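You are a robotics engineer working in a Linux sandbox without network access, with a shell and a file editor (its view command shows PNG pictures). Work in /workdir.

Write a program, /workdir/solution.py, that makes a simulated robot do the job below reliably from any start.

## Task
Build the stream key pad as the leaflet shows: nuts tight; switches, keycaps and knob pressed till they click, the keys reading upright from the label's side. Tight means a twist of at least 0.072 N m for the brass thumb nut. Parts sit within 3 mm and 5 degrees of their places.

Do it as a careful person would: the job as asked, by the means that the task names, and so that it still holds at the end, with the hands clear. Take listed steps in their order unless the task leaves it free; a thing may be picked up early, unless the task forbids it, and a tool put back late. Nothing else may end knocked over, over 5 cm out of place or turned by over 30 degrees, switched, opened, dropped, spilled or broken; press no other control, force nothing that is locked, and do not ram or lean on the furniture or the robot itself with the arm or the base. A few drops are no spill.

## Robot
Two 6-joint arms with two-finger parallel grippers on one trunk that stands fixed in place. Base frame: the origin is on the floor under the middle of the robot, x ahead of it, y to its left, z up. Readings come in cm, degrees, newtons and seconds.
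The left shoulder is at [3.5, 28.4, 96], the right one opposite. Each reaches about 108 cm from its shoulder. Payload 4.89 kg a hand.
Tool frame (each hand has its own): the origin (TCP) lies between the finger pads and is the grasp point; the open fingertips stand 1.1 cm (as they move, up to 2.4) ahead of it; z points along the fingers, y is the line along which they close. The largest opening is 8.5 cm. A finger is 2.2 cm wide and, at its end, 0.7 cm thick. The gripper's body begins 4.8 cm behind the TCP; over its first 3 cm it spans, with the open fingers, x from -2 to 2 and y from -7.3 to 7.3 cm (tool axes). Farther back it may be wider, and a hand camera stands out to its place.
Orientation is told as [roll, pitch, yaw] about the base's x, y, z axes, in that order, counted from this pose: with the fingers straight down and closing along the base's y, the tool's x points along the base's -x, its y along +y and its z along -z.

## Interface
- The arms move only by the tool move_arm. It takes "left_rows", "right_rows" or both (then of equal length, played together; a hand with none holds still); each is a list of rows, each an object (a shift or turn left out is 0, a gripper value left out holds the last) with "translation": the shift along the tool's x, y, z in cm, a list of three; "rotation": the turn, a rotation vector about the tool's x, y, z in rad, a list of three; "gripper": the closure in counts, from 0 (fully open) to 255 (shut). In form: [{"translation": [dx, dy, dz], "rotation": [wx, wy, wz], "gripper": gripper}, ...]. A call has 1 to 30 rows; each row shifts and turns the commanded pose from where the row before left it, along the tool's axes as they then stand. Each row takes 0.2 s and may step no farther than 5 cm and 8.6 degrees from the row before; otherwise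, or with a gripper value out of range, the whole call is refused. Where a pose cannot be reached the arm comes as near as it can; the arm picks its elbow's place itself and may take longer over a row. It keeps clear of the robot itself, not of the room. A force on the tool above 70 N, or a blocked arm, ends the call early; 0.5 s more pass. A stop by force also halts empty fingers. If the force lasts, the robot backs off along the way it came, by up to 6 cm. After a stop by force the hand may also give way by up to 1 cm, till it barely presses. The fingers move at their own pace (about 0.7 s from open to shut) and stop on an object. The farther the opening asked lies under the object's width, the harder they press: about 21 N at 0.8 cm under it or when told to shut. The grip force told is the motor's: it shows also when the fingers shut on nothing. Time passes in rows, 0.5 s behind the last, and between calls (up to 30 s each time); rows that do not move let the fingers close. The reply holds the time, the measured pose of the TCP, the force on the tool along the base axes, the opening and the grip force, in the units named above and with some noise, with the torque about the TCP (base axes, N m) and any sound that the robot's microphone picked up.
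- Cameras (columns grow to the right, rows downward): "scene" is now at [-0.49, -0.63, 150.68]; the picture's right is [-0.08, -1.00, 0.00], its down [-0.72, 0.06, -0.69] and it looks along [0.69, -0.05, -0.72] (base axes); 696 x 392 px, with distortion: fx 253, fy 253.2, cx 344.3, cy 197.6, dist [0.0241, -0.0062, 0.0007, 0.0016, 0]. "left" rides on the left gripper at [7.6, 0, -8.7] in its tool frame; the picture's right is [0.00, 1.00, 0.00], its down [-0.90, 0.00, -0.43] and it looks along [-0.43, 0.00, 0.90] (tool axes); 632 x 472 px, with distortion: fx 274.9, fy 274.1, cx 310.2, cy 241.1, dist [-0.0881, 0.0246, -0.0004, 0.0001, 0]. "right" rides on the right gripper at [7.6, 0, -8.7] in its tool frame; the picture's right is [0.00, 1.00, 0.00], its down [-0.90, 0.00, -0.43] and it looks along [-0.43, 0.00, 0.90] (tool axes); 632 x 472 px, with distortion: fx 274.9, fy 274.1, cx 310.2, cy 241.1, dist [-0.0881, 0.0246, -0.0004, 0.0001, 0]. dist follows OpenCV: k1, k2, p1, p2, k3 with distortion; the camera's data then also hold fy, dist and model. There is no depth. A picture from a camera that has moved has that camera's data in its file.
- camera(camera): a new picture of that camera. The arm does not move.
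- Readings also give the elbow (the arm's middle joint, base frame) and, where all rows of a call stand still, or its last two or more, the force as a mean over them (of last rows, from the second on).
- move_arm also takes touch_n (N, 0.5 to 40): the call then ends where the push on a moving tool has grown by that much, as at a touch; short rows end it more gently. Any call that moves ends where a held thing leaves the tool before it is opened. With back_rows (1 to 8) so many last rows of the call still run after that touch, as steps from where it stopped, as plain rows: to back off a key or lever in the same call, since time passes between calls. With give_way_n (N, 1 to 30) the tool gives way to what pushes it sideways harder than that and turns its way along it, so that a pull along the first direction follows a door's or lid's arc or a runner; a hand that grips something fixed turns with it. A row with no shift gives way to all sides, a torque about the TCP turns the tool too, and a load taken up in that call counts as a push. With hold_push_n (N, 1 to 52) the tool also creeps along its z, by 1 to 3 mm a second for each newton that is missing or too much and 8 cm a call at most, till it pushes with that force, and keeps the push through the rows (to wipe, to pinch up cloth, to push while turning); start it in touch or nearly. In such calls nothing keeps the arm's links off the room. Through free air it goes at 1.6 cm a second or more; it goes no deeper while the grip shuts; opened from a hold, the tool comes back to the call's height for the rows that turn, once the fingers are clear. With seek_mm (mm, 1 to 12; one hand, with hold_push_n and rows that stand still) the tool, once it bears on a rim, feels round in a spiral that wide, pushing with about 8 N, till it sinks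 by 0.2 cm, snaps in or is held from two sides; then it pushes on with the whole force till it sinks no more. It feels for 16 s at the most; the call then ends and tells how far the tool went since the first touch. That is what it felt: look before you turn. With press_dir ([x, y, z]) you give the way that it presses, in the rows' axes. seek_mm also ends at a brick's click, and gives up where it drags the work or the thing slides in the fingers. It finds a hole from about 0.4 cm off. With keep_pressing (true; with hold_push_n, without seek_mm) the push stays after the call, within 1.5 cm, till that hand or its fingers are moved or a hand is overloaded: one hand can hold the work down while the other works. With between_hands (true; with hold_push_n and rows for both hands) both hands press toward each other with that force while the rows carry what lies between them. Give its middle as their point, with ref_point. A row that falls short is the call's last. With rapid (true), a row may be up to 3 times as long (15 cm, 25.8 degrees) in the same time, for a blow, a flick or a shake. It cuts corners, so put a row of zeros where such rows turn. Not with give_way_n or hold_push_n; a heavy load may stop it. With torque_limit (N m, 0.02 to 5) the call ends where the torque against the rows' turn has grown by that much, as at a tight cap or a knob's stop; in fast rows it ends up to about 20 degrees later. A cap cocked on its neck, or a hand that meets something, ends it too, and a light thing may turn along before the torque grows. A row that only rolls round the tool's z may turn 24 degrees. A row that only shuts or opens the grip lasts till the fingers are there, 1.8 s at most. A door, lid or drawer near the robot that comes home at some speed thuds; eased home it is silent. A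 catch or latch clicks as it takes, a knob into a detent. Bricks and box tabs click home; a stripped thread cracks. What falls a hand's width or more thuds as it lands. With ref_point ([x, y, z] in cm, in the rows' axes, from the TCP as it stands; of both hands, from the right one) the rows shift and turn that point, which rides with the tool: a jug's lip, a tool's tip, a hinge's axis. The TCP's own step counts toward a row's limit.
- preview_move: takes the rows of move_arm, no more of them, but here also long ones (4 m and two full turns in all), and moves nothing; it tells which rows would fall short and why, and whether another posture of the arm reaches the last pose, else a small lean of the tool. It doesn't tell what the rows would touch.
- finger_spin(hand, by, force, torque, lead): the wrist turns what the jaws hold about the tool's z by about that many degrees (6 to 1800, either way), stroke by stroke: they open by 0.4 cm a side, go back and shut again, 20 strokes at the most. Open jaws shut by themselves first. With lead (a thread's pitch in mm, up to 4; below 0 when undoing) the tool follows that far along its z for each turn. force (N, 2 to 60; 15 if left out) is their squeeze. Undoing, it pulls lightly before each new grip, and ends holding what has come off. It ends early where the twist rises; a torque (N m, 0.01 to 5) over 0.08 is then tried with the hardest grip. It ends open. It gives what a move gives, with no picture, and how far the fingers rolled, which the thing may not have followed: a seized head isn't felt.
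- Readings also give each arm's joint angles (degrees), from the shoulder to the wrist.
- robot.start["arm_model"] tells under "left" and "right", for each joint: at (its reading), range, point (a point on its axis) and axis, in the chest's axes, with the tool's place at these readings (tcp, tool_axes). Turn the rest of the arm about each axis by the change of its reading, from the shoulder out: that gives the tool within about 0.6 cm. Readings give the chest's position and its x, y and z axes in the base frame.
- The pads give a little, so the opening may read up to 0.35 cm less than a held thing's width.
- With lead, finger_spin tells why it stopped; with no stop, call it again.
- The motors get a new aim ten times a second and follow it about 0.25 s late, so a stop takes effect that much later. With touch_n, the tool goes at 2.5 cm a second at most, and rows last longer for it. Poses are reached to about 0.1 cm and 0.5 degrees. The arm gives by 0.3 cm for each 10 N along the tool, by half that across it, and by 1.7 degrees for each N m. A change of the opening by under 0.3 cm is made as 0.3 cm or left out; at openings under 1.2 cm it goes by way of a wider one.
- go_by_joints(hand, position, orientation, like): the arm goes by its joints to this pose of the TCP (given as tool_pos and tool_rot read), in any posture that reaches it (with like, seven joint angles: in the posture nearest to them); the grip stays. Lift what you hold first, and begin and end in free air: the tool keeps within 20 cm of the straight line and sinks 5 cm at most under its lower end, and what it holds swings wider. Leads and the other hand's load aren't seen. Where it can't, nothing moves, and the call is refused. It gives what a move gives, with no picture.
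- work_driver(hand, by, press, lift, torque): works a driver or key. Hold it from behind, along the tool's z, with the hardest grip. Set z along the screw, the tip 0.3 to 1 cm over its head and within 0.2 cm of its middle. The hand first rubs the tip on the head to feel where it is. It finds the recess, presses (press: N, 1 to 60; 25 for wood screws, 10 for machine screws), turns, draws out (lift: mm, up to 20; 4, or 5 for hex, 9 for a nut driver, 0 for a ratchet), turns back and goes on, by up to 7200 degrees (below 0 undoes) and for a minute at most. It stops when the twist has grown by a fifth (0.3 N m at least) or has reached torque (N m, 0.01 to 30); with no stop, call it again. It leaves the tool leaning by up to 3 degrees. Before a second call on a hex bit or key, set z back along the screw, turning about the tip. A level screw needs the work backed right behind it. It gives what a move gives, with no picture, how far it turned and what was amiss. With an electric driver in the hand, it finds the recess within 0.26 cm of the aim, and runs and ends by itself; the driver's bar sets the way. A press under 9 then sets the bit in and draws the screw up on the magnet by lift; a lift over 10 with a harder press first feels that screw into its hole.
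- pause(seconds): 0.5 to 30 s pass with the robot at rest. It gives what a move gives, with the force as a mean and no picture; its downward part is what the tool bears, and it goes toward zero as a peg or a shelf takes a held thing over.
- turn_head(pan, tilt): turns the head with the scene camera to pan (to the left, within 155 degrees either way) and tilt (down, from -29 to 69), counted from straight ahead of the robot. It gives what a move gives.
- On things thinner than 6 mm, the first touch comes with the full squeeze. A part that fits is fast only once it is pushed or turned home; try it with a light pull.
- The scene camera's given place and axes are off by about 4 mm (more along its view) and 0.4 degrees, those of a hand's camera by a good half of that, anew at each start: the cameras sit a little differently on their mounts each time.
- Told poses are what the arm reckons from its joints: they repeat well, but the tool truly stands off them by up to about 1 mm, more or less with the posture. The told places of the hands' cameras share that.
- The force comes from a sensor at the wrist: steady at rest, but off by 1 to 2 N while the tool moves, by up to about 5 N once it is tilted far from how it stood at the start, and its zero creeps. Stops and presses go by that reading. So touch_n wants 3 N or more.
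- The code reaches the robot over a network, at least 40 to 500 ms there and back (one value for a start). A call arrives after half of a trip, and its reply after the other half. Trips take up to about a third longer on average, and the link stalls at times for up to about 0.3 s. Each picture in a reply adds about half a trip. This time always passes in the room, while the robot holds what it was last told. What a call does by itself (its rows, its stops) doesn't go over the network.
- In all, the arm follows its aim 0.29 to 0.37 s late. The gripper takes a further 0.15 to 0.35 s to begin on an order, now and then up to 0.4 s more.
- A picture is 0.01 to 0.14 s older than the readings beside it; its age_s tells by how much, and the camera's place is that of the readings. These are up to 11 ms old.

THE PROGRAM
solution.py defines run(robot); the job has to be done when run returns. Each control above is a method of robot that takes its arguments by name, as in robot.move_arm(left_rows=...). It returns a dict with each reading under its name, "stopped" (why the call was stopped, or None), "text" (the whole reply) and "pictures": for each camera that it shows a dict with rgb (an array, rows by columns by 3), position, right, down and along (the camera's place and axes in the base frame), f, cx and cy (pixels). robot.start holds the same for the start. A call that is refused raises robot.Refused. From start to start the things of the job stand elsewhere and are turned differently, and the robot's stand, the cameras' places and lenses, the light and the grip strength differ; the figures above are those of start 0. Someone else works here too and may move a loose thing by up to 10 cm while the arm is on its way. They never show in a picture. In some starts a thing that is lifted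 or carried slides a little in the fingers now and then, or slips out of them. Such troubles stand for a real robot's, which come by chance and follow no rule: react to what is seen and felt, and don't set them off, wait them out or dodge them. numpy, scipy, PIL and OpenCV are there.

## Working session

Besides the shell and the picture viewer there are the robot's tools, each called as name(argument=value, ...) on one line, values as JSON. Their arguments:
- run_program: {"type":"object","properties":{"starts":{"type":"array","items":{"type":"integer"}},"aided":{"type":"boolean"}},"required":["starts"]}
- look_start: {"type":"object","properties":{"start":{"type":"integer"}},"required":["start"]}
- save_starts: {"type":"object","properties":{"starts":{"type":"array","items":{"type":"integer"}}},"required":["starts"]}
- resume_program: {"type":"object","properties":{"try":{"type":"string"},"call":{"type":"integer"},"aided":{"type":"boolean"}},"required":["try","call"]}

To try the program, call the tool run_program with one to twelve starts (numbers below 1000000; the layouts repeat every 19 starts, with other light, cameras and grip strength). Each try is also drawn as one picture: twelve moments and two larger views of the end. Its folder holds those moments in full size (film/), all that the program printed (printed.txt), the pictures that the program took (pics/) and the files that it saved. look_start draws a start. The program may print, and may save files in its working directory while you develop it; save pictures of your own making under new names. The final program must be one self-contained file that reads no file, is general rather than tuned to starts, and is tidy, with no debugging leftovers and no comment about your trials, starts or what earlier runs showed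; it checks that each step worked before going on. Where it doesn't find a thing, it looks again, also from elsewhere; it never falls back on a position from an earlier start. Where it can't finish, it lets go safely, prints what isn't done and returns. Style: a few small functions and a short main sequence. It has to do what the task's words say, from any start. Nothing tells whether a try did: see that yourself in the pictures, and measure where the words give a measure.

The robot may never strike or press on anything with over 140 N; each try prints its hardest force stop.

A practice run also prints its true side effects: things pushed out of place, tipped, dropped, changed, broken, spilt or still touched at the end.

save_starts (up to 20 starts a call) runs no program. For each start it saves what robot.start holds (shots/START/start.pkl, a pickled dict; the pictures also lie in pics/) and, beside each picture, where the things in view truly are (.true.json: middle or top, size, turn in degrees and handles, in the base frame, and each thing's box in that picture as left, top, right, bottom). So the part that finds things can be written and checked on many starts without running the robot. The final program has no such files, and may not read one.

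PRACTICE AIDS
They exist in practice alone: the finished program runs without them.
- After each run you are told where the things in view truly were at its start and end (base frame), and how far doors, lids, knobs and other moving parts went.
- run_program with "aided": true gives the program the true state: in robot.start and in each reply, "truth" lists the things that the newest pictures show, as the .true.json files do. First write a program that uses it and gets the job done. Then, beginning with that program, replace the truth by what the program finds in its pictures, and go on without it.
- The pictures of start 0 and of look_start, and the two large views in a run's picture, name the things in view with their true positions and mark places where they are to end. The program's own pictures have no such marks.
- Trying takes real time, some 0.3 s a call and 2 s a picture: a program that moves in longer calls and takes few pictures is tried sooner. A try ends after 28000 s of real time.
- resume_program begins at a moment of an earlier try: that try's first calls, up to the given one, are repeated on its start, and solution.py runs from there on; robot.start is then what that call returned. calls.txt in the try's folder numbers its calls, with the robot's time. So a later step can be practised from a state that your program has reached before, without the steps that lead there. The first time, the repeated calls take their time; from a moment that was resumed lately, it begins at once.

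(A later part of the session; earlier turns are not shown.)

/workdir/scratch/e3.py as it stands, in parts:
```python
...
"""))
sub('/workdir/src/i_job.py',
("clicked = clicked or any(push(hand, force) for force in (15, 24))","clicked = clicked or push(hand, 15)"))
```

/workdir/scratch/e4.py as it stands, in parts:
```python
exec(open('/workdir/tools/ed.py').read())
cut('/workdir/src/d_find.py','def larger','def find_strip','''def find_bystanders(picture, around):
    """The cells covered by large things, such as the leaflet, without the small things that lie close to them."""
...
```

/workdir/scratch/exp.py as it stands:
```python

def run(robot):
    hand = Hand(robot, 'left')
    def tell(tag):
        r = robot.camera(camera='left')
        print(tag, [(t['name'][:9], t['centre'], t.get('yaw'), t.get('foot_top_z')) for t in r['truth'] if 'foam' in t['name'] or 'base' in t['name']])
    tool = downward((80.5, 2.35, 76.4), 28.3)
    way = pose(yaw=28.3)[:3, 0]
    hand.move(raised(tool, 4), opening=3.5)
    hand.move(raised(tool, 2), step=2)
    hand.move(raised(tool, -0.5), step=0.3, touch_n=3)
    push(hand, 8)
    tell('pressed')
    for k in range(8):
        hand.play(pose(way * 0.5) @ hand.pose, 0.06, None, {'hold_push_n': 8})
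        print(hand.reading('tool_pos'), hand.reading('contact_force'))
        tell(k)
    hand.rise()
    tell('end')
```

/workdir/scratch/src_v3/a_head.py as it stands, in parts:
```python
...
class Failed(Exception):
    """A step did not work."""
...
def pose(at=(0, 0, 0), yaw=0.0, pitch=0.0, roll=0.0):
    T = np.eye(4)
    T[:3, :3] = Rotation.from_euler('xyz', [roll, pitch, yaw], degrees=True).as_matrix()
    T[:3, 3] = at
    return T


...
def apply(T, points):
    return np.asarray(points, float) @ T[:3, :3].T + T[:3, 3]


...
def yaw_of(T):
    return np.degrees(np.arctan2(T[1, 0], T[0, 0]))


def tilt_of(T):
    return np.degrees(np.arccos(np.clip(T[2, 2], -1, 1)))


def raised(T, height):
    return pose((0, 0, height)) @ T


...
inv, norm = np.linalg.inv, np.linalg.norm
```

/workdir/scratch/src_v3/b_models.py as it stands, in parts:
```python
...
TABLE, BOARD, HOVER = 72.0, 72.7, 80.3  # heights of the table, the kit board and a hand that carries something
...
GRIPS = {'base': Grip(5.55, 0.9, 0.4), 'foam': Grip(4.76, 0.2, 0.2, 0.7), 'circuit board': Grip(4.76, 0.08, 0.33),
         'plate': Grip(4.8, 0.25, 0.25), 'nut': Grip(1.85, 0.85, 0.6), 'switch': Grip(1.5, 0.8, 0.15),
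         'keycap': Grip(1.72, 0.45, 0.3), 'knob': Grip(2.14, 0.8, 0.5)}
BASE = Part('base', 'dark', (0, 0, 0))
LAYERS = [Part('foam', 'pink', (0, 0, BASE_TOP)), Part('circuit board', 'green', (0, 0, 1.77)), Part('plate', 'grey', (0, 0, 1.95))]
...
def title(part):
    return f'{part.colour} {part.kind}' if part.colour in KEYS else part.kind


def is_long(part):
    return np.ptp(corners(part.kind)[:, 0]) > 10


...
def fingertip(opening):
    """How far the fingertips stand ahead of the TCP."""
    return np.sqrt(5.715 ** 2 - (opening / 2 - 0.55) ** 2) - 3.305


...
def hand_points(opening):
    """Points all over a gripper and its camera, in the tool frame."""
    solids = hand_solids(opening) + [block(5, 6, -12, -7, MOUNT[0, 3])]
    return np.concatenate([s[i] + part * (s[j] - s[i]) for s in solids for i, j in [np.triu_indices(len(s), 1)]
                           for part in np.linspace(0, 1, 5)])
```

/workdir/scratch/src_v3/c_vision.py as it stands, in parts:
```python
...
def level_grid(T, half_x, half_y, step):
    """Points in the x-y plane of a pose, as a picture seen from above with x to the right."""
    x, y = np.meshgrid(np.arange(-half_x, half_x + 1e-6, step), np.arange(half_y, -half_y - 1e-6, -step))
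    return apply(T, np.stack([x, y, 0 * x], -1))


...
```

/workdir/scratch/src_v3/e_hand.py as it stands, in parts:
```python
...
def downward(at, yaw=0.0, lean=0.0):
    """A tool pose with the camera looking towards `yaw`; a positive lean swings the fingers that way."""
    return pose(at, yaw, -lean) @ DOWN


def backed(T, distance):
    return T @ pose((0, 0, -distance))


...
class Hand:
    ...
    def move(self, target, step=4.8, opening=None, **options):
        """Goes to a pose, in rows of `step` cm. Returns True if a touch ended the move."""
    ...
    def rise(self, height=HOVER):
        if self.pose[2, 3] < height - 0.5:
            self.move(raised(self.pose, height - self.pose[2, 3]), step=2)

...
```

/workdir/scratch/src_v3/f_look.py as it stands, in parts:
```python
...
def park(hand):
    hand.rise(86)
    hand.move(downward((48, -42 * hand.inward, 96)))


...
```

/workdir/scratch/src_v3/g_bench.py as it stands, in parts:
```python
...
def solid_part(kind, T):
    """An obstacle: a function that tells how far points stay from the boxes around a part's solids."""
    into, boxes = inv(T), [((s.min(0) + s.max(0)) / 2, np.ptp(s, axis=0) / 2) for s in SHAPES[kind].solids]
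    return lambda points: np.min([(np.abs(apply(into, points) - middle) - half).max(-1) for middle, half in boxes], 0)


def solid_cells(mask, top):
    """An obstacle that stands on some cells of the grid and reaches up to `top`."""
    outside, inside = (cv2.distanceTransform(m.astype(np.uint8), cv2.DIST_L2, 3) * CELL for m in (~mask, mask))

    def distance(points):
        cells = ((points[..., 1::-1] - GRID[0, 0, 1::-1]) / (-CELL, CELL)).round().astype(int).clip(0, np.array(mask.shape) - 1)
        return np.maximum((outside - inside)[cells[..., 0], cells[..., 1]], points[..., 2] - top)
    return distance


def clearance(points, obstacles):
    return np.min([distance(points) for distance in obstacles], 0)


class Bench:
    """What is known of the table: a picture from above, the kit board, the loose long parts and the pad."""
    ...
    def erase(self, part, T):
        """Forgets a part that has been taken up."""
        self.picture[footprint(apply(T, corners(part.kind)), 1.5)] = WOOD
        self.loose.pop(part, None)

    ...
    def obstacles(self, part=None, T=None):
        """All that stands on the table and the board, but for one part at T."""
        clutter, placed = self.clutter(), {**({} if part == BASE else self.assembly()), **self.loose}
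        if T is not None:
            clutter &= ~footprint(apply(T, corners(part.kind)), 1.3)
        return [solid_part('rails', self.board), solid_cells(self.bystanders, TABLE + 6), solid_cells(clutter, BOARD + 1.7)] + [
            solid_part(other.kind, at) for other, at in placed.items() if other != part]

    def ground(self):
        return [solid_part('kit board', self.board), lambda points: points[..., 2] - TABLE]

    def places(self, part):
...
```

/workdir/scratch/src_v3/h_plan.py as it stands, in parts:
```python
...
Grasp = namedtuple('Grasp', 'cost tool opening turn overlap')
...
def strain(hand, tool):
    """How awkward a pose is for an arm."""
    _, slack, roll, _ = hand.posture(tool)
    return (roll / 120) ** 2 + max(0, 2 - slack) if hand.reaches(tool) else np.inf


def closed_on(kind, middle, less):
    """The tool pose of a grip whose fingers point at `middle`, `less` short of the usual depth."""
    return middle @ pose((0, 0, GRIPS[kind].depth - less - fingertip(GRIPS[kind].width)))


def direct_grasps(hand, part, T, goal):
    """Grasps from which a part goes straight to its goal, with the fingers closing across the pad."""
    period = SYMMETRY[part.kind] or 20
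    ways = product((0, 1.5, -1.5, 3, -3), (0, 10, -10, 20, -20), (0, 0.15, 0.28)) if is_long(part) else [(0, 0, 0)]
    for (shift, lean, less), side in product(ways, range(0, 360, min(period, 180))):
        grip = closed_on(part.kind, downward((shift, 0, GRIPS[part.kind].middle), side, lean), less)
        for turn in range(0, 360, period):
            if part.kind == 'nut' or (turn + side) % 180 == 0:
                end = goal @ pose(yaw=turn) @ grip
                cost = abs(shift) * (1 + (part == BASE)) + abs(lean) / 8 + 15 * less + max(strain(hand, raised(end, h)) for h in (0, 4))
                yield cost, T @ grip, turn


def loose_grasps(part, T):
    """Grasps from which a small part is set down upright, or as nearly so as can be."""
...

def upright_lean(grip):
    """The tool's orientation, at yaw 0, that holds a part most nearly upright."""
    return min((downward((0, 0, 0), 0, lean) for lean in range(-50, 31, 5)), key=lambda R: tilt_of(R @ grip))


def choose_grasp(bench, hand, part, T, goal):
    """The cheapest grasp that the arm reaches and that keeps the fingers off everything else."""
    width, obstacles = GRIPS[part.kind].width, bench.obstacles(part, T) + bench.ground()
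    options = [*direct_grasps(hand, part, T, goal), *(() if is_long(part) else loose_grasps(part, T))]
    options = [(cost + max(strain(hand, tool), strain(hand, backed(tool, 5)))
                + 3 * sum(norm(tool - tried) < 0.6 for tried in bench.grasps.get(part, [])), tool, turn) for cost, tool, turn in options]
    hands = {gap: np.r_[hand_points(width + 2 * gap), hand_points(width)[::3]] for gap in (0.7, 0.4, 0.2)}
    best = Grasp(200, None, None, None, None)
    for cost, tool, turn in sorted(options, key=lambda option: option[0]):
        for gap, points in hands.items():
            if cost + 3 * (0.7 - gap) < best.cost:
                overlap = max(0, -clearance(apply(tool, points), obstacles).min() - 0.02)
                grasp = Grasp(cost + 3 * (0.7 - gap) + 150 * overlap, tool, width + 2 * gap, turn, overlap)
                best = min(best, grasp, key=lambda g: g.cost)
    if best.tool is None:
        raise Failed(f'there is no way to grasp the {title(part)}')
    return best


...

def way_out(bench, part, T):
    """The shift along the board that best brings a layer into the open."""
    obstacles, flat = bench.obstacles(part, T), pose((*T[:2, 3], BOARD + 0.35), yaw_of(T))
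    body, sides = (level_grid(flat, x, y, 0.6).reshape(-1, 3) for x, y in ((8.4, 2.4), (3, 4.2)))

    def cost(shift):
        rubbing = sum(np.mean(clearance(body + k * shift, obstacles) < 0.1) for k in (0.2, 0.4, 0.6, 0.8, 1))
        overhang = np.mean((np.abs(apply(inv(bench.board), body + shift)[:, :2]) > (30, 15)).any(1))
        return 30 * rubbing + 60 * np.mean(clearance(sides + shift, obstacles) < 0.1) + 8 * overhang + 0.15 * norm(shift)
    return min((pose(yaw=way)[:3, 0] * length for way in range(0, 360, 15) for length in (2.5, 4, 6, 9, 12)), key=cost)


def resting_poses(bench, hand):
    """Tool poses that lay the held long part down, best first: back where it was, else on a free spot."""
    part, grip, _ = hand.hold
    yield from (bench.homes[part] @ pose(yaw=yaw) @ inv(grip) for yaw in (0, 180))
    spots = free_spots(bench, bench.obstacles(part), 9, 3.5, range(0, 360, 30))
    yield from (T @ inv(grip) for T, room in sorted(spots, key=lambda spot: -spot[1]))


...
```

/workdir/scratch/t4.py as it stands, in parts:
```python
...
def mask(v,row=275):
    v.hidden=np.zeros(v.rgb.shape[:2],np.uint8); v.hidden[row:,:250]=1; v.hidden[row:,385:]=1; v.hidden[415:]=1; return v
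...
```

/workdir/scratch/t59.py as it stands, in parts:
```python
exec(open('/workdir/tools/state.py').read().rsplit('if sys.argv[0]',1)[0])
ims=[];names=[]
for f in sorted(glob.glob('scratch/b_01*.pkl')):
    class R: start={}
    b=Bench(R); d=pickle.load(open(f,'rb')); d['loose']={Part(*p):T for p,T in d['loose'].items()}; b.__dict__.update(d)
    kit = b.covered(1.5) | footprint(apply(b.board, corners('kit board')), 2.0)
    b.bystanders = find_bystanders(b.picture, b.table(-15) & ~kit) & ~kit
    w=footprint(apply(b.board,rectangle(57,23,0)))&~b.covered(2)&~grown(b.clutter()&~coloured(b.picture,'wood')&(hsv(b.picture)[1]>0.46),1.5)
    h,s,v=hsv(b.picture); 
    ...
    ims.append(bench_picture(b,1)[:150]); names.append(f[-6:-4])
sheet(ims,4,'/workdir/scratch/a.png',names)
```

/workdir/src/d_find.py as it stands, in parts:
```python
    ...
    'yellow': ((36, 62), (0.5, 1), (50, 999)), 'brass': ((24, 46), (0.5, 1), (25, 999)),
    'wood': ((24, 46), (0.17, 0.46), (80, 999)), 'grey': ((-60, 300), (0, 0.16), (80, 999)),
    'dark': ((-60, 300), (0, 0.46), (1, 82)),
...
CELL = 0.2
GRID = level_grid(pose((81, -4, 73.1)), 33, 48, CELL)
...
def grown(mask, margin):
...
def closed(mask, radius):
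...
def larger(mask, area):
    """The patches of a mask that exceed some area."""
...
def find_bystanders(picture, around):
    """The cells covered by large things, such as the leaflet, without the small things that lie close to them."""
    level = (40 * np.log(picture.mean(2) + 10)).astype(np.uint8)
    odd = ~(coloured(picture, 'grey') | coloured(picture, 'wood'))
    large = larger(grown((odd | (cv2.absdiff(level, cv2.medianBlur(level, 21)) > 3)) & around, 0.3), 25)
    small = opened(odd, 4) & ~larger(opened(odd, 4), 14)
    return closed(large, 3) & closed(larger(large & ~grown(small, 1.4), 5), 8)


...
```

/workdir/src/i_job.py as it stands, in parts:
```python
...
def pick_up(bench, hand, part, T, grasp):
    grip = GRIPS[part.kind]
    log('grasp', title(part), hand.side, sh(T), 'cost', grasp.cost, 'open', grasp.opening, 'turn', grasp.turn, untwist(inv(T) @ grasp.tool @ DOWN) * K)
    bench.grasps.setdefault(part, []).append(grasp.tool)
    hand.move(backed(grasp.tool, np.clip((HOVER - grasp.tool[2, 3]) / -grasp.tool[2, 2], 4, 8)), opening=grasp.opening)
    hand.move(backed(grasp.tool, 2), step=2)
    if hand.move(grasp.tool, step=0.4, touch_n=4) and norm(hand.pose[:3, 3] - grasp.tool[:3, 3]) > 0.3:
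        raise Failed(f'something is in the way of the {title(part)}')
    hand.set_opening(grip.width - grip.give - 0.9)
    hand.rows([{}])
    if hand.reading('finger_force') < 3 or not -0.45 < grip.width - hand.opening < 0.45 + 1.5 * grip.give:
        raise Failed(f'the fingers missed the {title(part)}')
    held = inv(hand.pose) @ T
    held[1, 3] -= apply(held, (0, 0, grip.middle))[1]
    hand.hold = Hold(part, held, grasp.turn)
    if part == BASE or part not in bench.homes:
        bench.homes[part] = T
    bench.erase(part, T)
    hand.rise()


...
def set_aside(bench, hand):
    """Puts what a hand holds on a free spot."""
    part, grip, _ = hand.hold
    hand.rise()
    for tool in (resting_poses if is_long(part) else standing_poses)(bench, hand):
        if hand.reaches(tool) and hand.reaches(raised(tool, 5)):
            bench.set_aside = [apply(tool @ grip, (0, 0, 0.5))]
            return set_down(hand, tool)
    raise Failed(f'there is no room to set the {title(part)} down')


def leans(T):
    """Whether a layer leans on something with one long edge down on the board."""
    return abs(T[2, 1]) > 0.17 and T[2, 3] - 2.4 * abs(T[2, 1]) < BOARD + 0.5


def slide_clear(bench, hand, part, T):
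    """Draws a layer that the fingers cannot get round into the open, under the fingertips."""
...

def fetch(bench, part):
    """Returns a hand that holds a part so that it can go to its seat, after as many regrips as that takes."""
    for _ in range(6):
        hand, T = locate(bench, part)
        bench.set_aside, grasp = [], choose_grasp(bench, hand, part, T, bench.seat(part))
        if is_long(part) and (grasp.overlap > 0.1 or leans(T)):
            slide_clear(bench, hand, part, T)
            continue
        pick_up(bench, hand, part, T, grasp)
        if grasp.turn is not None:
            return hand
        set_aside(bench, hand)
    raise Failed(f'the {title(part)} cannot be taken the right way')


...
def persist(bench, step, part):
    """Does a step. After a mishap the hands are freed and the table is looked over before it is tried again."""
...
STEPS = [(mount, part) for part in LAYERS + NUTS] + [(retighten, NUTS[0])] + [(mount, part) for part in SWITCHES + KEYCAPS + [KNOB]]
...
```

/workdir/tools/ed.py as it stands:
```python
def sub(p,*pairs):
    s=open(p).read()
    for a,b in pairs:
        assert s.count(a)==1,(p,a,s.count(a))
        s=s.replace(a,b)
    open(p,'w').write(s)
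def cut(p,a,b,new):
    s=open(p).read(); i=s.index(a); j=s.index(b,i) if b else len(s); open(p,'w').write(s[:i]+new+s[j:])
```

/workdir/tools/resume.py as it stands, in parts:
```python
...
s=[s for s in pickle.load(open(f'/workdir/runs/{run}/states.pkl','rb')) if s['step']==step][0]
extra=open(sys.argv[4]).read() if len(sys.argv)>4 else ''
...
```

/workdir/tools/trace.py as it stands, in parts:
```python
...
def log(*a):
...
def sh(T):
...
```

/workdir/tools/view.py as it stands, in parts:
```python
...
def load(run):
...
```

View /workdir/scratch/a.png

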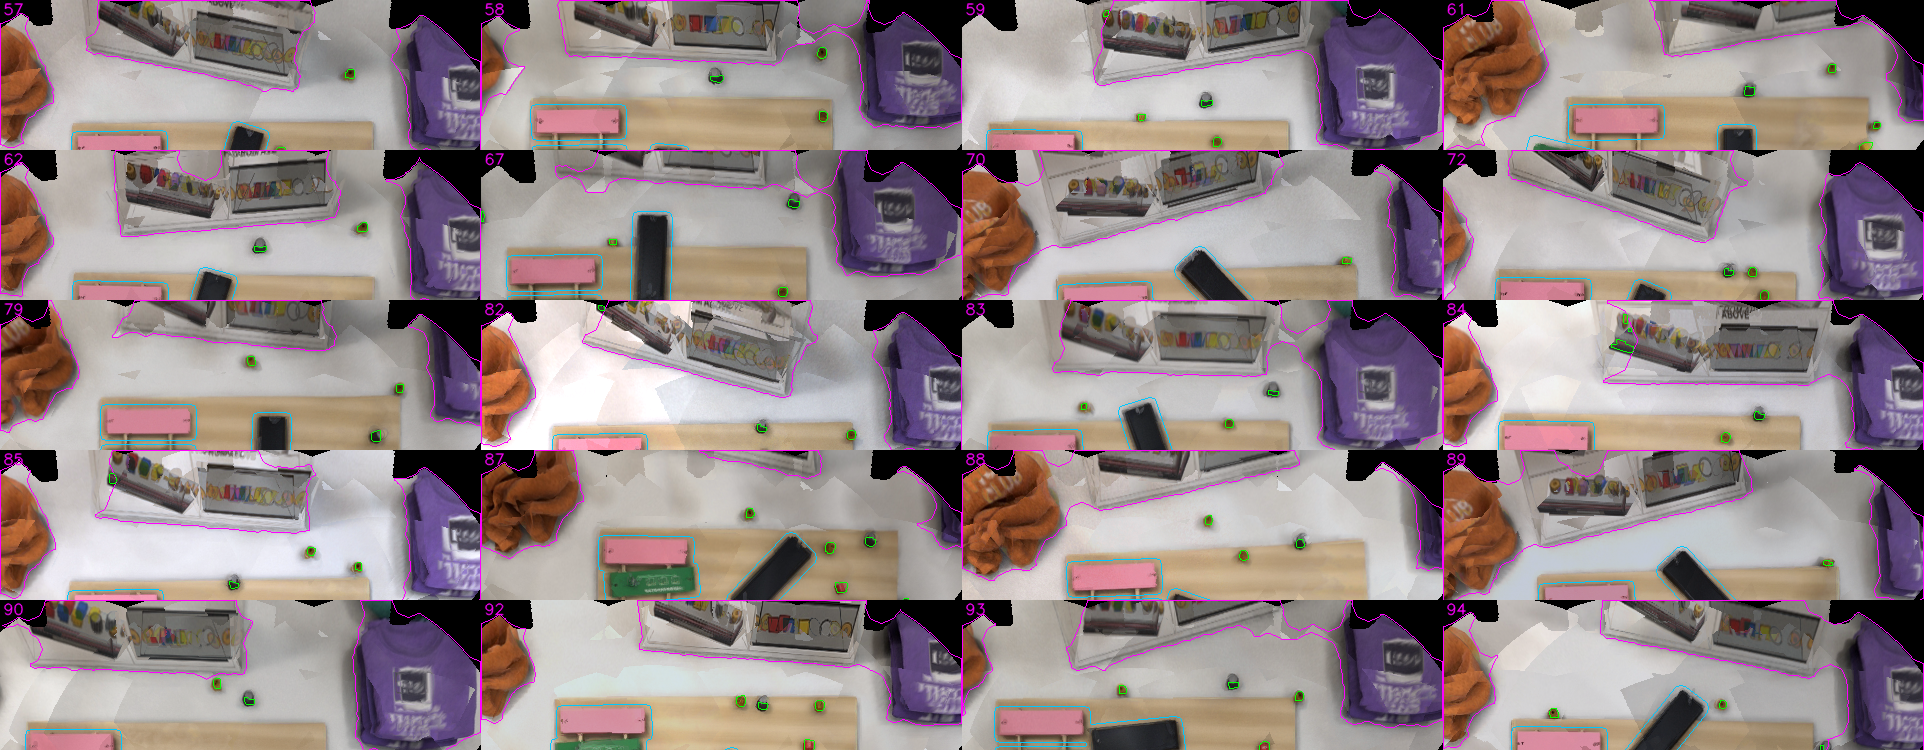

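```bash
cd /workdir && cat > scratch/e5.py <<'EOF'
exec(open('/workdir/tools/ed.py').read())
sub('/workdir/src/d_find.py',
("    return closed(large, 3) & closed(larger(large & ~grown(small, 1.4), 5), 8)\n",
 "    return closed(large, 3) & np.maximum.accumulate(closed(larger(large & ~grown(small, 1.4), 5), 3), axis=1)\n"),
("without the small things that lie close to them.","without small things that lie just in front of them."),
("'wood': ((24, 46), (0.17, 0.46)","'wood': ((24, 62), (0.15, 0.46)"))
EOF
python3 scratch/e5.py; python3 scratch/t59.py > /dev/null
```

```text
(no output)
```

View /workdir/scratch/a.png

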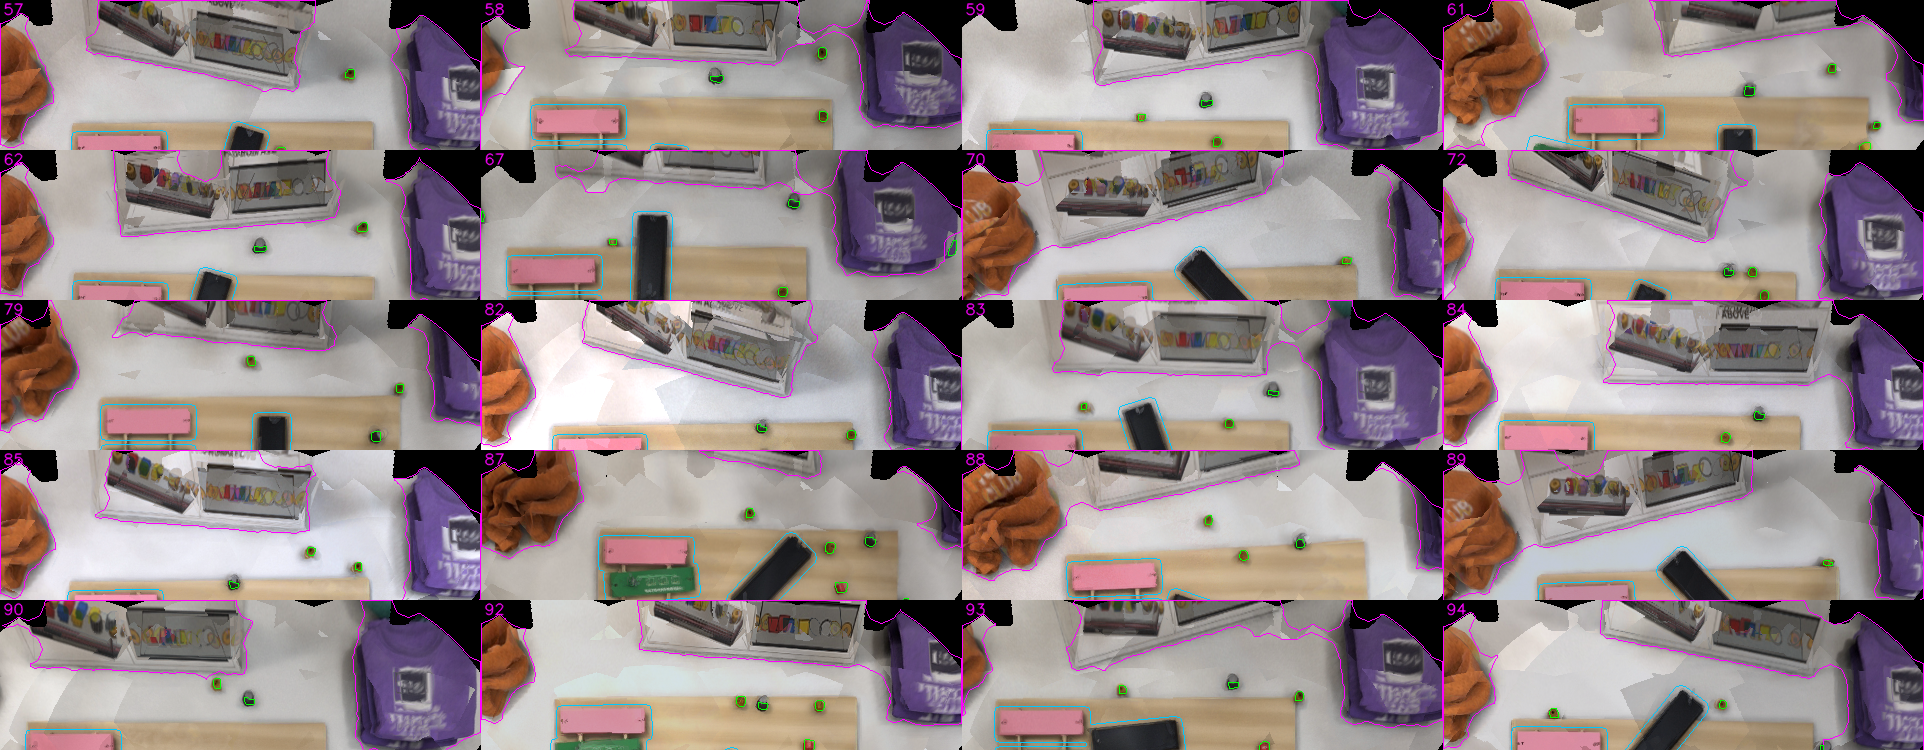

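```bash
cd /workdir && cat > scratch/e6.py <<'EOF'
exec(open('/workdir/tools/ed.py').read())
sub('/workdir/src/g_bench.py',
("""    outside, inside = (cv2.distanceTransform(m.astype(np.uint8), cv2.DIST_L2, 3) * CELL for m in (~mask, mask))

    def distance(points):
        cells = ((points[..., 1::-1] - GRID[0, 0, 1::-1]) / (-CELL, CELL)).round().astype(int).clip(0, np.array(mask.shape) - 1)
        return np.maximum((outside - inside)[cells[..., 0], cells[..., 1]], points[..., 2] - top)
""","""    outside, inside = (cv2.distanceTransform(m.astype(np.uint8), cv2.DIST_L2, 3) * CELL for m in (~mask, mask))
    beside, top = outside - inside, np.broadcast_to(top, mask.shape)

    def distance(points):
        cells = ((points[..., 1::-1] - GRID[0, 0, 1::-1]) / (-CELL, CELL)).round().astype(int).clip(0, np.array(mask.shape) - 1)
        cells = cells[..., 0], cells[..., 1]
        return np.maximum(beside[cells], points[..., 2] - top[cells])
"""),
("""        return [solid_part('rails', self.board), solid_cells(self.bystanders, TABLE + 6), solid_cells(clutter, BOARD + 1.7)] + [
""","""        rising = TABLE + 5 + 1.4 * CELL * self.bystanders.cumsum(1)  # the leaflet leans back
        return [solid_part('rails', self.board), solid_cells(self.bystanders, rising), solid_cells(clutter, BOARD + 1.7)] + [
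"""),
("""        return [solid_part('kit board', self.board), lambda points: points[..., 2] - TABLE]
""","""        \"\"\"The board and the table, which the fingertips may just brush.\"\"\"
        return [solid_part('kit board', raised(self.board, -0.1)), lambda points: points[..., 2] - TABLE + 0.1]
"""))
sub('/workdir/src/h_plan.py',
("""def upright_lean(grip):""",'''def laid_flat(T):
    """The pose of a layer that leans, as if it were let down about its lower long edge."""
    return raised(T @ pose(roll=-np.degrees(np.arctan2(T[2, 1], T[2, 2]))), -2.4 * abs(T[2, 1]))


def rescue_grasps(part, T):
    """Grasps anywhere along a layer that reach down to its lower edge, from which it is laid down elsewhere."""
    for shift, side, lean, less in product(range(-7, 8), (0, 180), (0, 20, -20), (0, 0.15, 0.28)):
        grip = closed_on(part.kind, downward((shift, 0, GRIPS[part.kind].middle), side, lean), less)
        yield 5 + abs(shift) + abs(lean) / 8 + 15 * less, laid_flat(T) @ grip, None


def upright_lean(grip):'''),
("""    options = [*direct_grasps(hand, part, T, goal), *(() if is_long(part) else loose_grasps(part, T))]
""","""    others = () if part == BASE else rescue_grasps(part, T) if is_long(part) else loose_grasps(part, T)
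    options = [*direct_grasps(hand, part, T, goal), *others]
"""),
("best = Grasp(200, None, None, None, None)","best = Grasp(200, None, None, None, np.inf)"),
("""    if best.tool is None:
        raise Failed(f'there is no way to grasp the {title(part)}')
    return best""","    return best"),
("""    yield from (bench.homes[part] @ pose(yaw=yaw) @ inv(grip) for yaw in (0, 180))
""","""    yield from (bench.homes[part] @ pose(yaw=yaw) @ inv(grip) for yaw in (0, 180) if part in bench.homes)
"""))
cut('/workdir/src/h_plan.py','def way_out','def resting_poses','''def way_out(bench, hand, part, T):
    """The start of the shut fingers, and their shift, that best push a layer end-on into the open."""
    obstacles, fingers, options = bench.obstacles(part, T), hand_points(0), []
    body = level_grid(T @ pose((0, 0, 0.2)), 8.4, 2.4, 0.6).reshape(-1, 3)
    sides = level_grid(raised(laid_flat(T), 0.3), 7.6, 3.2, 0.4)[[0, -1]]
    for way, length, offset, turn in product((1, -1), (3, 5, 7, 10), (0, 0.7, -0.7, 1.4, -1.4), (0, 180)):
        along, end = way * pose(yaw=yaw_of(T))[:3, 0], apply(T, (-way * 8.4, offset, 0))
        tip = np.r_[end[:2], max(end[2] - 0.6, BOARD + 0.12)] - 1.7 * along
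        tool, shift = backed(downward(tip, yaw_of(T) + turn), fingertip(0)), length * along
        overlap = max(-clearance(apply(tool, fingers) + k * shift, obstacles).min() for k in (0, 0.3, 0.6, 1))
        rubbing = sum(np.mean(clearance(body + k * shift, obstacles) < -0.1) for k in (0.3, 0.6, 1))
        beside = clearance(sides + shift, obstacles).min(0)
        room = max(beside[k:k + 7].min() for k in range(len(beside) - 6))
        overhang = max(0, (np.abs(apply(inv(bench.board), T[:3, 3] + shift)[:2]) - (28, 12)).max())
        cost = 60 * max(0, overlap + 0.1) + 40 * rubbing + 10 * max(0, 0.7 - room) + 5 * overhang + 0.3 * length + abs(offset)
        options.append((cost + strain(hand, raised(tool, 4)) + strain(hand, pose(shift) @ tool), tool, shift))
    cost, tool, shift = min(options, key=lambda option: option[0])
    if cost > 100:
        raise Failed(f'there is no way to free the {title(part)}')
    return tool, shift


''')
cut('/workdir/src/i_job.py','def leans','def fetch','''def push_clear(bench, hand, part, T):
    """Pushes a layer that the fingers cannot get round into the open."""
    tool, shift = way_out(bench, hand, part, T)
    log('slide', title(part), sh(T), shift, sh(tool))
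    hand.move(raised(tool, HOVER - tool[2, 3]), opening=0)
    hand.move(raised(tool, 2), step=2)
    hand.move(tool, step=0.4, touch_n=4)
    hand.move(pose(shift * (1 + 0.6 / norm(shift))) @ hand.pose, step=0.4, touch_n=12)
    hand.move(pose(-0.1 * shift) @ hand.pose)
    hand.rise()
    bench.erase(part, T)
    bench.loose[part] = pose(shift) @ T


''')
sub('/workdir/src/i_job.py',
("""        if is_long(part) and (grasp.overlap > 0.1 or leans(T)):
            slide_clear(bench, hand, part, T)
""","""        if is_long(part) and grasp.overlap > 0.05:
            push_clear(bench, hand, part, T)
"""),
("""    grip = GRIPS[part.kind]
    log('grasp'""","""    if grasp.tool is None:
        raise Failed(f'there is no way to grasp the {title(part)}')
    grip = GRIPS[part.kind]
    if is_long(part) and grasp.turn is None:
        grip, T = grip._replace(width=grip.width * np.sqrt(1 - T[2, 1] ** 2)), laid_flat(T)
    log('grasp'"""),
("""    if part == BASE or part not in bench.homes:
""","""    if grasp.turn is not None and (part == BASE or part not in bench.homes):
"""),
("""            bench.set_aside = [apply(tool @ grip, (0, 0, 0.5))]
""","""            bench.set_aside = [apply(tool @ grip, (0, 0, 0.5))]
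            if part in LAYERS:
                bench.loose[part] = tool @ grip
"""))
EOF
python3 scratch/e6.py
cat > tools/resume0.py <<'EOF'
# resume0.py run step [extra.py]: like resume.py, but from any call within a step: begins with a new survey
import sys,pickle,zlib,base64,subprocess,numpy as np
run,step=sys.argv[1],int(sys.argv[2]); last=int(sys.argv[3]); extra=open(sys.argv[4]).read() if len(sys.argv)>4 else ''
S=pickle.load(open(f'/workdir/runs/{run}/shots.pkl','rb'))
cal={s['side']:(s['err'].tolist(),s['gain'].tolist()) for s in S}
L=[l for l in open(f'/workdir/runs/{run}/log.txt') if l.startswith('pad ')][-1]
import re,json
m=re.match(r'pad (\[.*\]) y(\S+)',L)
open('/workdir/scratch/exp.py','w').write(f'''

def prepare(bench): pass
def run(robot):
    bench = Bench(robot)
    for h in bench.hands:
        h.mount_error, h.gain = map(np.array, {cal!r}[h.side]); h.calibrated = True
    bench.mounted = list(dict.fromkeys(p for f, p in STEPS[:{step}]))
    bench.pad, bench.ready = pose({m[1]}, {m[2]}), True
    bench.working = min(bench.hands, key=lambda h: h.pose[2, 3])
    prepare(bench)
    try:
        for step, part in STEPS[{step}:{last}+1]:
            persist(bench, step, part)
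        print('done')
    except Failed as trouble:
        print('not done', trouble)
    park(bench.working)
'''+extra)
subprocess.run(['/workdir/tools/mk.sh','scratch/exp.py'])
EOF
python3 tools/resume0.py 014_start92 0 0
```

```text
(no output)
```

resume_program(try="014_start92", call=110, aided=true)

```text
start 92: the program ran to its end; ended at 660 s after 315 calls; force stops 0; side effects: none; picture: runs/016_start92/film.png
truly, at the start (base frame, cm): stream pad base middle [77.1, 0.3, 74.2], turned 117.0 degrees; pink foam sheet middle [89.5, 19.5, 73.7], turned -90.0 degrees; green circuit board middle [83.3, 20.5, 74.4], turned 93.0 degrees; silver switch plate middle [73.5, 19.5, 73.7], turned -90.0 degrees; brass thumb nut middle [92.5, -23.4, 73.3], turned -153.0 degrees; brass thumb nut middle [93.4, -7.7, 73.3], turned -126.0 degrees; red pad switch middle [67.3, -6.4, 73.5], turned 14.0 degrees; red pad keycap middle [84.7, -21.3, 73.2], turned 178.0 degrees; blue pad switch middle [69.9, -32.5, 72.8], turned -102.0 degrees; blue pad keycap middle [65.6, -13.1, 73.2], turned -90.0 degrees; yellow pad switch middle [65.2, -23.6, 73.5], turned 170.0 degrees; yellow pad keycap middle [69.7, -23.4, 73.2], turned -77.0 degrees; black volume knob middle [93.0, -12.1, 73.5], turned 42.0 degrees; key pad kit board middle [80.0, -1.0, 72.7], turned -90.0 degrees
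truly, at the end (base frame, cm): stream pad base middle [77.1, 0.3, 74.2], turned 118.0 degrees; pink foam sheet middle [80.1, 2.1, 73.9], turned -62.0 degrees; green circuit board middle [83.3, 20.5, 74.4], turned 93.0 degrees; silver switch plate middle [73.5, 19.5, 73.7], turned -90.0 degrees; brass thumb nut middle [92.5, -23.4, 73.3], turned -153.0 degrees; brass thumb nut middle [93.4, -7.7, 73.3], turned -126.0 degrees; red pad switch middle [67.3, -6.4, 73.5], turned 14.0 degrees; red pad keycap middle [84.7, -21.3, 73.2], turned 178.0 degrees; blue pad switch middle [69.9, -32.5, 72.8], turned -102.0 degrees; blue pad keycap middle [65.6, -13.1, 73.2], turned -90.0 degrees; yellow pad switch middle [65.2, -23.6, 73.5], turned 170.0 degrees; yellow pad keycap middle [69.7, -23.4, 73.2], turned -77.0 degrees; black volume knob middle [93.0, -12.1, 73.5], turned 42.0 degrees
the fingers missed the foam
the fingers missed the foam
the fingers missed the foam
the fingers missed the foam
the fingers missed the foam
the fingers missed the foam
the fingers missed the foam
the fingers missed the foam
not done giving up on the foam
```

```bash
cd /workdir && grep -A8 '^grasp' runs/016_start92/log.txt | cut -c1-200 | head -30;  grep '^grasp' runs/016_start92/log.txt | cut -c1-200; grep -h -A5 '^grasp foam' runs/014_start8[23]/log.txt | cut -c1-200
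```

```text
grasp foam left [80.56, 2.38, 73.62] y-61.7 t22.6 cost 6.94 open 6.16 turn 180 [-1.5, 0.0, 2.39, -0.0, -0.0, -0.0]
  #29 214.3 l  [82.3,4.95,80.41] [-22.4,-0.2,-61.5] F[-0.8,-0.4,-0.4] Tz-0.03 w6.21 0.2 
  #30 215.7 l  [81.35,4.45,77.75] [-22.8,0.1,-61.5] F[-1.2,0.0,-1.1] Tz0.03 w6.21 0.0 
  #31 217.8 l {'touch_n': 4} [80.59,4.09,75.85] [-22.8,0.1,-61.5] F[-1.1,-0.2,-0.4] Tz0.01 w6.21 0.0 
  #32 219.6 l  [80.69,4.15,76.13] [-22.6,0.0,-61.6] F[0.5,2.3,4.5] Tz-0.06 w3.05 1.3 
  #33 220.6 l  [80.69,4.14,76.13] [-22.6,0.0,-61.6] F[0.5,2.0,4.4] Tz-0.09 w3.05 1.3 
TROUBLE the fingers missed the foam
  #34 222.4 l  [80.68,4.15,76.11] [-22.7,0.0,-61.6] F[-0.9,-0.7,-0.7] Tz-0.03 w4.4 0.0 
  #35 223.7 l  [81.44,4.55,78.15] [-22.7,0.0,-61.6] F[-1.0,-0.6,-1.4] Tz-0.04 w4.4 0.0 
--
grasp foam left [80.47, 2.34, 73.63] y118.3 t23.2 cost 7.51 open 6.16 turn 0 [3.0, 0.0, 2.39, 0.0, 0.0, 180.01]
  #69 276.2 l  [81.58,6.23,80.31] [-23.1,0.1,-61.6] F[-0.4,-0.5,-1.0] Tz-0.02 w6.21 0.1 
  #70 277.6 l  [80.51,5.74,77.66] [-23.1,0.1,-61.5] F[-0.4,-0.1,-0.8] Tz0.0 w6.21 0.0 
  #71 279.5 l {'touch_n': 4} [79.86,5.38,75.89] [-23.3,-0.3,-62.1] F[-0.5,-0.4,-0.1] Tz-0.02 w6.21 0.1 
  #72 280.9 l  [79.96,5.44,76.13] [-23.3,-0.3,-62.1] F[0.0,0.9,3.8] Tz-0.01 w3.27 1.5 
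  #73 281.9 l  [79.96,5.44,76.13] [-23.3,-0.3,-62.1] F[0.0,0.7,3.8] Tz-0.02 w3.27 0.9 
TROUBLE the fingers missed the foam
  #74 283.7 l  [79.97,5.44,76.16] [-23.3,-0.3,-62.1] F[-1.3,-0.7,-1.0] Tz-0.01 w4.59 0.0 
  #75 285.0 l  [80.71,5.85,78.16] [-23.3,-0.3,-62.1] F[-0.5,-0.5,-0.8] Tz-0.02 w4.59 0.1 
--
grasp foam left [80.42, 2.3, 73.64] y-61.7 t23.5 cost 8.12 open 6.16 turn 0 [-1.5, 0.0, 2.39, 0.0, 0.0, 180.01]
  #109 335.7 l  [82.2,4.99,80.3] [23.5,-0.1,118.1] F[-1.0,0.3,-1.0] Tz0.02 w6.24 0.1 
  #110 337.1 l  [81.2,4.38,77.65] [23.6,-0.1,118.4] F[-0.9,-0.8,-0.6] Tz-0.03 w6.24 0.1 
  #111 339.1 l {'touch_n': 4} [80.55,4.08,75.88] [23.6,-0.1,118.5] F[-0.9,0.2,-0.6] Tz0.04 w6.24 0.0 
  #112 340.5 l  [80.62,4.15,76.1] [23.4,-0.1,118.5] F[1.0,2.1,4.9] Tz-0.03 w3.08 1.3 
  #113 341.4 l  [80.62,4.15,76.09] [23.4,-0.1,118.4] F[1.3,2.0,4.5] Tz-0.06 w3.08 1.4 
TROUBLE the fingers missed the foam
  #114 343.6 l  [80.61,4.15,76.15] [23.5,0.0,118.5] F[-1.1,-0.6,-0.9] Tz-0.03 w4.43 0.0 
  #115 345.0 l  [81.38,4.58,78.17] [23.4,0.0,118.5] F[-1.2,-0.2,-0.8] Tz-0.01 w4.43 0.1 
--
grasp foam left [80.56, 2.38, 73.62] y-61.7 t22.6 cost 6.94 open 6.16 turn 180 [-1.5, 0.0, 2.39, -0.0, -0.0, -0.0]
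grasp foam left [80.47, 2.34, 73.63] y118.3 t23.2 cost 7.51 open 6.16 turn 0 [3.0, 0.0, 2.39, 0.0, 0.0, 180.01]
grasp foam left [80.42, 2.3, 73.64] y-61.7 t23.5 cost 8.12 open 6.16 turn 0 [-1.5, 0.0, 2.39, 0.0, 0.0, 180.01]
grasp foam left [80.36, 2.28, 73.65] y118.3 t23.9 cost 8.61 open 6.16 turn 180 [3.0, 0.0, 2.39, -0.0, -0.0, -0.0]
grasp foam left [80.32, 2.25, 73.69] y-61.7 t24.4 cost 10.89 open 6.16 turn 180 [-3.0, -0.0, 2.39, 0.0, -0.0, 0.0]
grasp foam left [80.3, 2.23, 73.7] y118.3 t24.6 cost 11.87 open 6.16 turn 180 [3.0, 0.0, 2.39, 0.0, -0.0, 0.0]
grasp foam left [80.1, 2.07, 73.77] y-61.7 t26.7 cost 16.13 open 5.16 turn 180 [-3.0, 0.0, 2.39, 0.0, -0.0, 0.0]
grasp foam left [80.12, 2.09, 73.73] y118.3 t26.3 cost 17.66 open 5.16 turn 180 [3.0, -0.0, 2.39, -0.0, -0.0, -0.0]
grasp foam left [83.73, 20.32, 73.47] y-89.0 t0.0 cost 0.68 open 6.16 turn 0 [0.0, -0.0, 2.11, 0.0, -0.0, -0.0]
  #70 114.9 l  [83.69,20.21,80.24] [-0.3,0.0,-88.8] F[-0.2,-0.5,0.6] Tz0.01 w6.24 0.1 
  #71 116.3 l  [83.64,20.3,77.56] [0.2,0.1,-89.2] F[-0.2,0.5,-0.1] Tz0.02 w6.24 0.0 
  #72 118.3 l {'touch_n': 4} [83.66,20.29,75.52] [0.2,0.1,-89.2] F[-0.8,0.2,0.3] Tz0.03 w6.24 0.2 
  #73 120.5 l  [83.69,20.27,75.62] [0.2,0.1,-89.2] F[-0.7,0.2,2.4] Tz0.0 w3.68 13.8 
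  #74 121.5 l  [83.69,20.27,75.62] [0.2,0.1,-89.2] F[-0.8,0.2,2.8] Tz0.01 w3.65 14.8 
--
grasp foam left [84.5, 29.49, 73.47] y-89.3 t0.0 cost 0.77 open 6.16 turn 0 [0.0, 0.0, 2.11, -0.0, -0.0, -0.0]
  #94 163.6 l  [84.57,29.44,80.19] [-0.1,-0.1,-89.2] F[-0.5,0.2,0.0] Tz0.01 w6.16 0.0 
  #95 165.1 l  [84.51,29.45,77.58] [0.0,-0.1,-89.1] F[-0.7,0.0,0.1] Tz0.0 w6.16 0.0 
  #96 167.3 l {'touch_n': 4} [84.48,29.44,75.57] [-0.1,-0.1,-89.6] F[-0.5,-0.1,0.1] Tz0.01 w6.16 0.1 
  #97 169.0 l  [84.48,29.44,75.62] [-0.1,-0.2,-89.7] F[-1.1,0.0,1.7] Tz-0.02 w3.67 13.1 
  #98 170.0 l  [84.48,29.44,75.62] [-0.1,-0.2,-89.6] F[-0.6,0.0,1.9] Tz0.0 w3.67 14.0 
```

```bash
cd /workdir && cat > scratch/e7.py <<'EOF'
exec(open('/workdir/tools/ed.py').read())
sub('/workdir/src/h_plan.py',
("(0, 10, -10, 20, -20), (0, 0.15, 0.28))","(0, 10, -10, 20, -20), (0, 0.15))"),
("(0, 20, -20), (0, 0.15, 0.28))","(0, 20, -20), (0, 0.15))"),
("+ 15 * less + max(strain","+ 25 * less + max(strain"),
("abs(lean) / 8 + 15 * less, laid_flat","abs(lean) / 8 + 25 * less, laid_flat"))
sub('/workdir/src/i_job.py',
("""        if is_long(part) and grasp.overlap > 0.05:
""","""        tries = sum(norm(tool[:2, 3] - T[:2, 3]) < 8 for tool in bench.grasps.get(part, []))
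        if is_long(part) and (grasp.overlap > 0.05 or tries > 1 and tilt_of(T) > 5):
"""),
("    bench.loose[part] = pose(shift) @ T\n","    bench.loose[part], bench.grasps[part] = pose(shift) @ T, []\n"))
EOF
python3 scratch/e7.py; python3 tools/resume0.py 014_start92 0 0
```

```text
(no output)
```

resume_program(try="014_start92", call=110, aided=true)

```text
start 92: the program ran to its end; ended at 440 s after 165 calls; force stops 0; side effects: none; picture: runs/017_start92/film.png
truly, at the start (base frame, cm): stream pad base middle [77.1, 0.3, 74.2], turned 117.0 degrees; pink foam sheet middle [89.5, 19.5, 73.7], turned -90.0 degrees; green circuit board middle [83.3, 20.5, 74.4], turned 93.0 degrees; silver switch plate middle [73.5, 19.5, 73.7], turned -90.0 degrees; brass thumb nut middle [92.5, -23.4, 73.3], turned -153.0 degrees; brass thumb nut middle [93.4, -7.7, 73.3], turned -126.0 degrees; red pad switch middle [67.3, -6.4, 73.5], turned 14.0 degrees; red pad keycap middle [84.7, -21.3, 73.2], turned 178.0 degrees; blue pad switch middle [69.9, -32.5, 72.8], turned -102.0 degrees; blue pad keycap middle [65.6, -13.1, 73.2], turned -90.0 degrees; yellow pad switch middle [65.2, -23.6, 73.5], turned 170.0 degrees; yellow pad keycap middle [69.7, -23.4, 73.2], turned -77.0 degrees; black volume knob middle [93.0, -12.1, 73.5], turned 42.0 degrees; key pad kit board middle [80.0, -1.0, 72.7], turned -90.0 degrees
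truly, at the end (base frame, cm): stream pad base middle [77.0, 0.2, 74.2], turned 118.0 degrees; pink foam sheet middle [77.0, 0.1, 74.3], turned -62.0 degrees; green circuit board middle [83.3, 20.5, 74.4], turned 93.0 degrees; silver switch plate middle [73.5, 19.5, 73.7], turned -90.0 degrees; brass thumb nut middle [92.5, -23.4, 73.3], turned -153.0 degrees; brass thumb nut middle [93.4, -7.7, 73.3], turned -126.0 degrees; red pad switch middle [67.3, -6.4, 73.5], turned 14.0 degrees; red pad keycap middle [84.7, -21.3, 73.2], turned 178.0 degrees; blue pad switch middle [69.9, -32.5, 72.8], turned -102.0 degrees; blue pad keycap middle [65.6, -13.1, 73.2], turned -90.0 degrees; yellow pad switch middle [65.2, -23.6, 73.5], turned 170.0 degrees; yellow pad keycap middle [69.7, -23.4, 73.2], turned -77.0 degrees; black volume knob middle [93.0, -12.1, 73.5], turned 42.0 degrees
the fingers missed the foam
the fingers missed the foam
done
```

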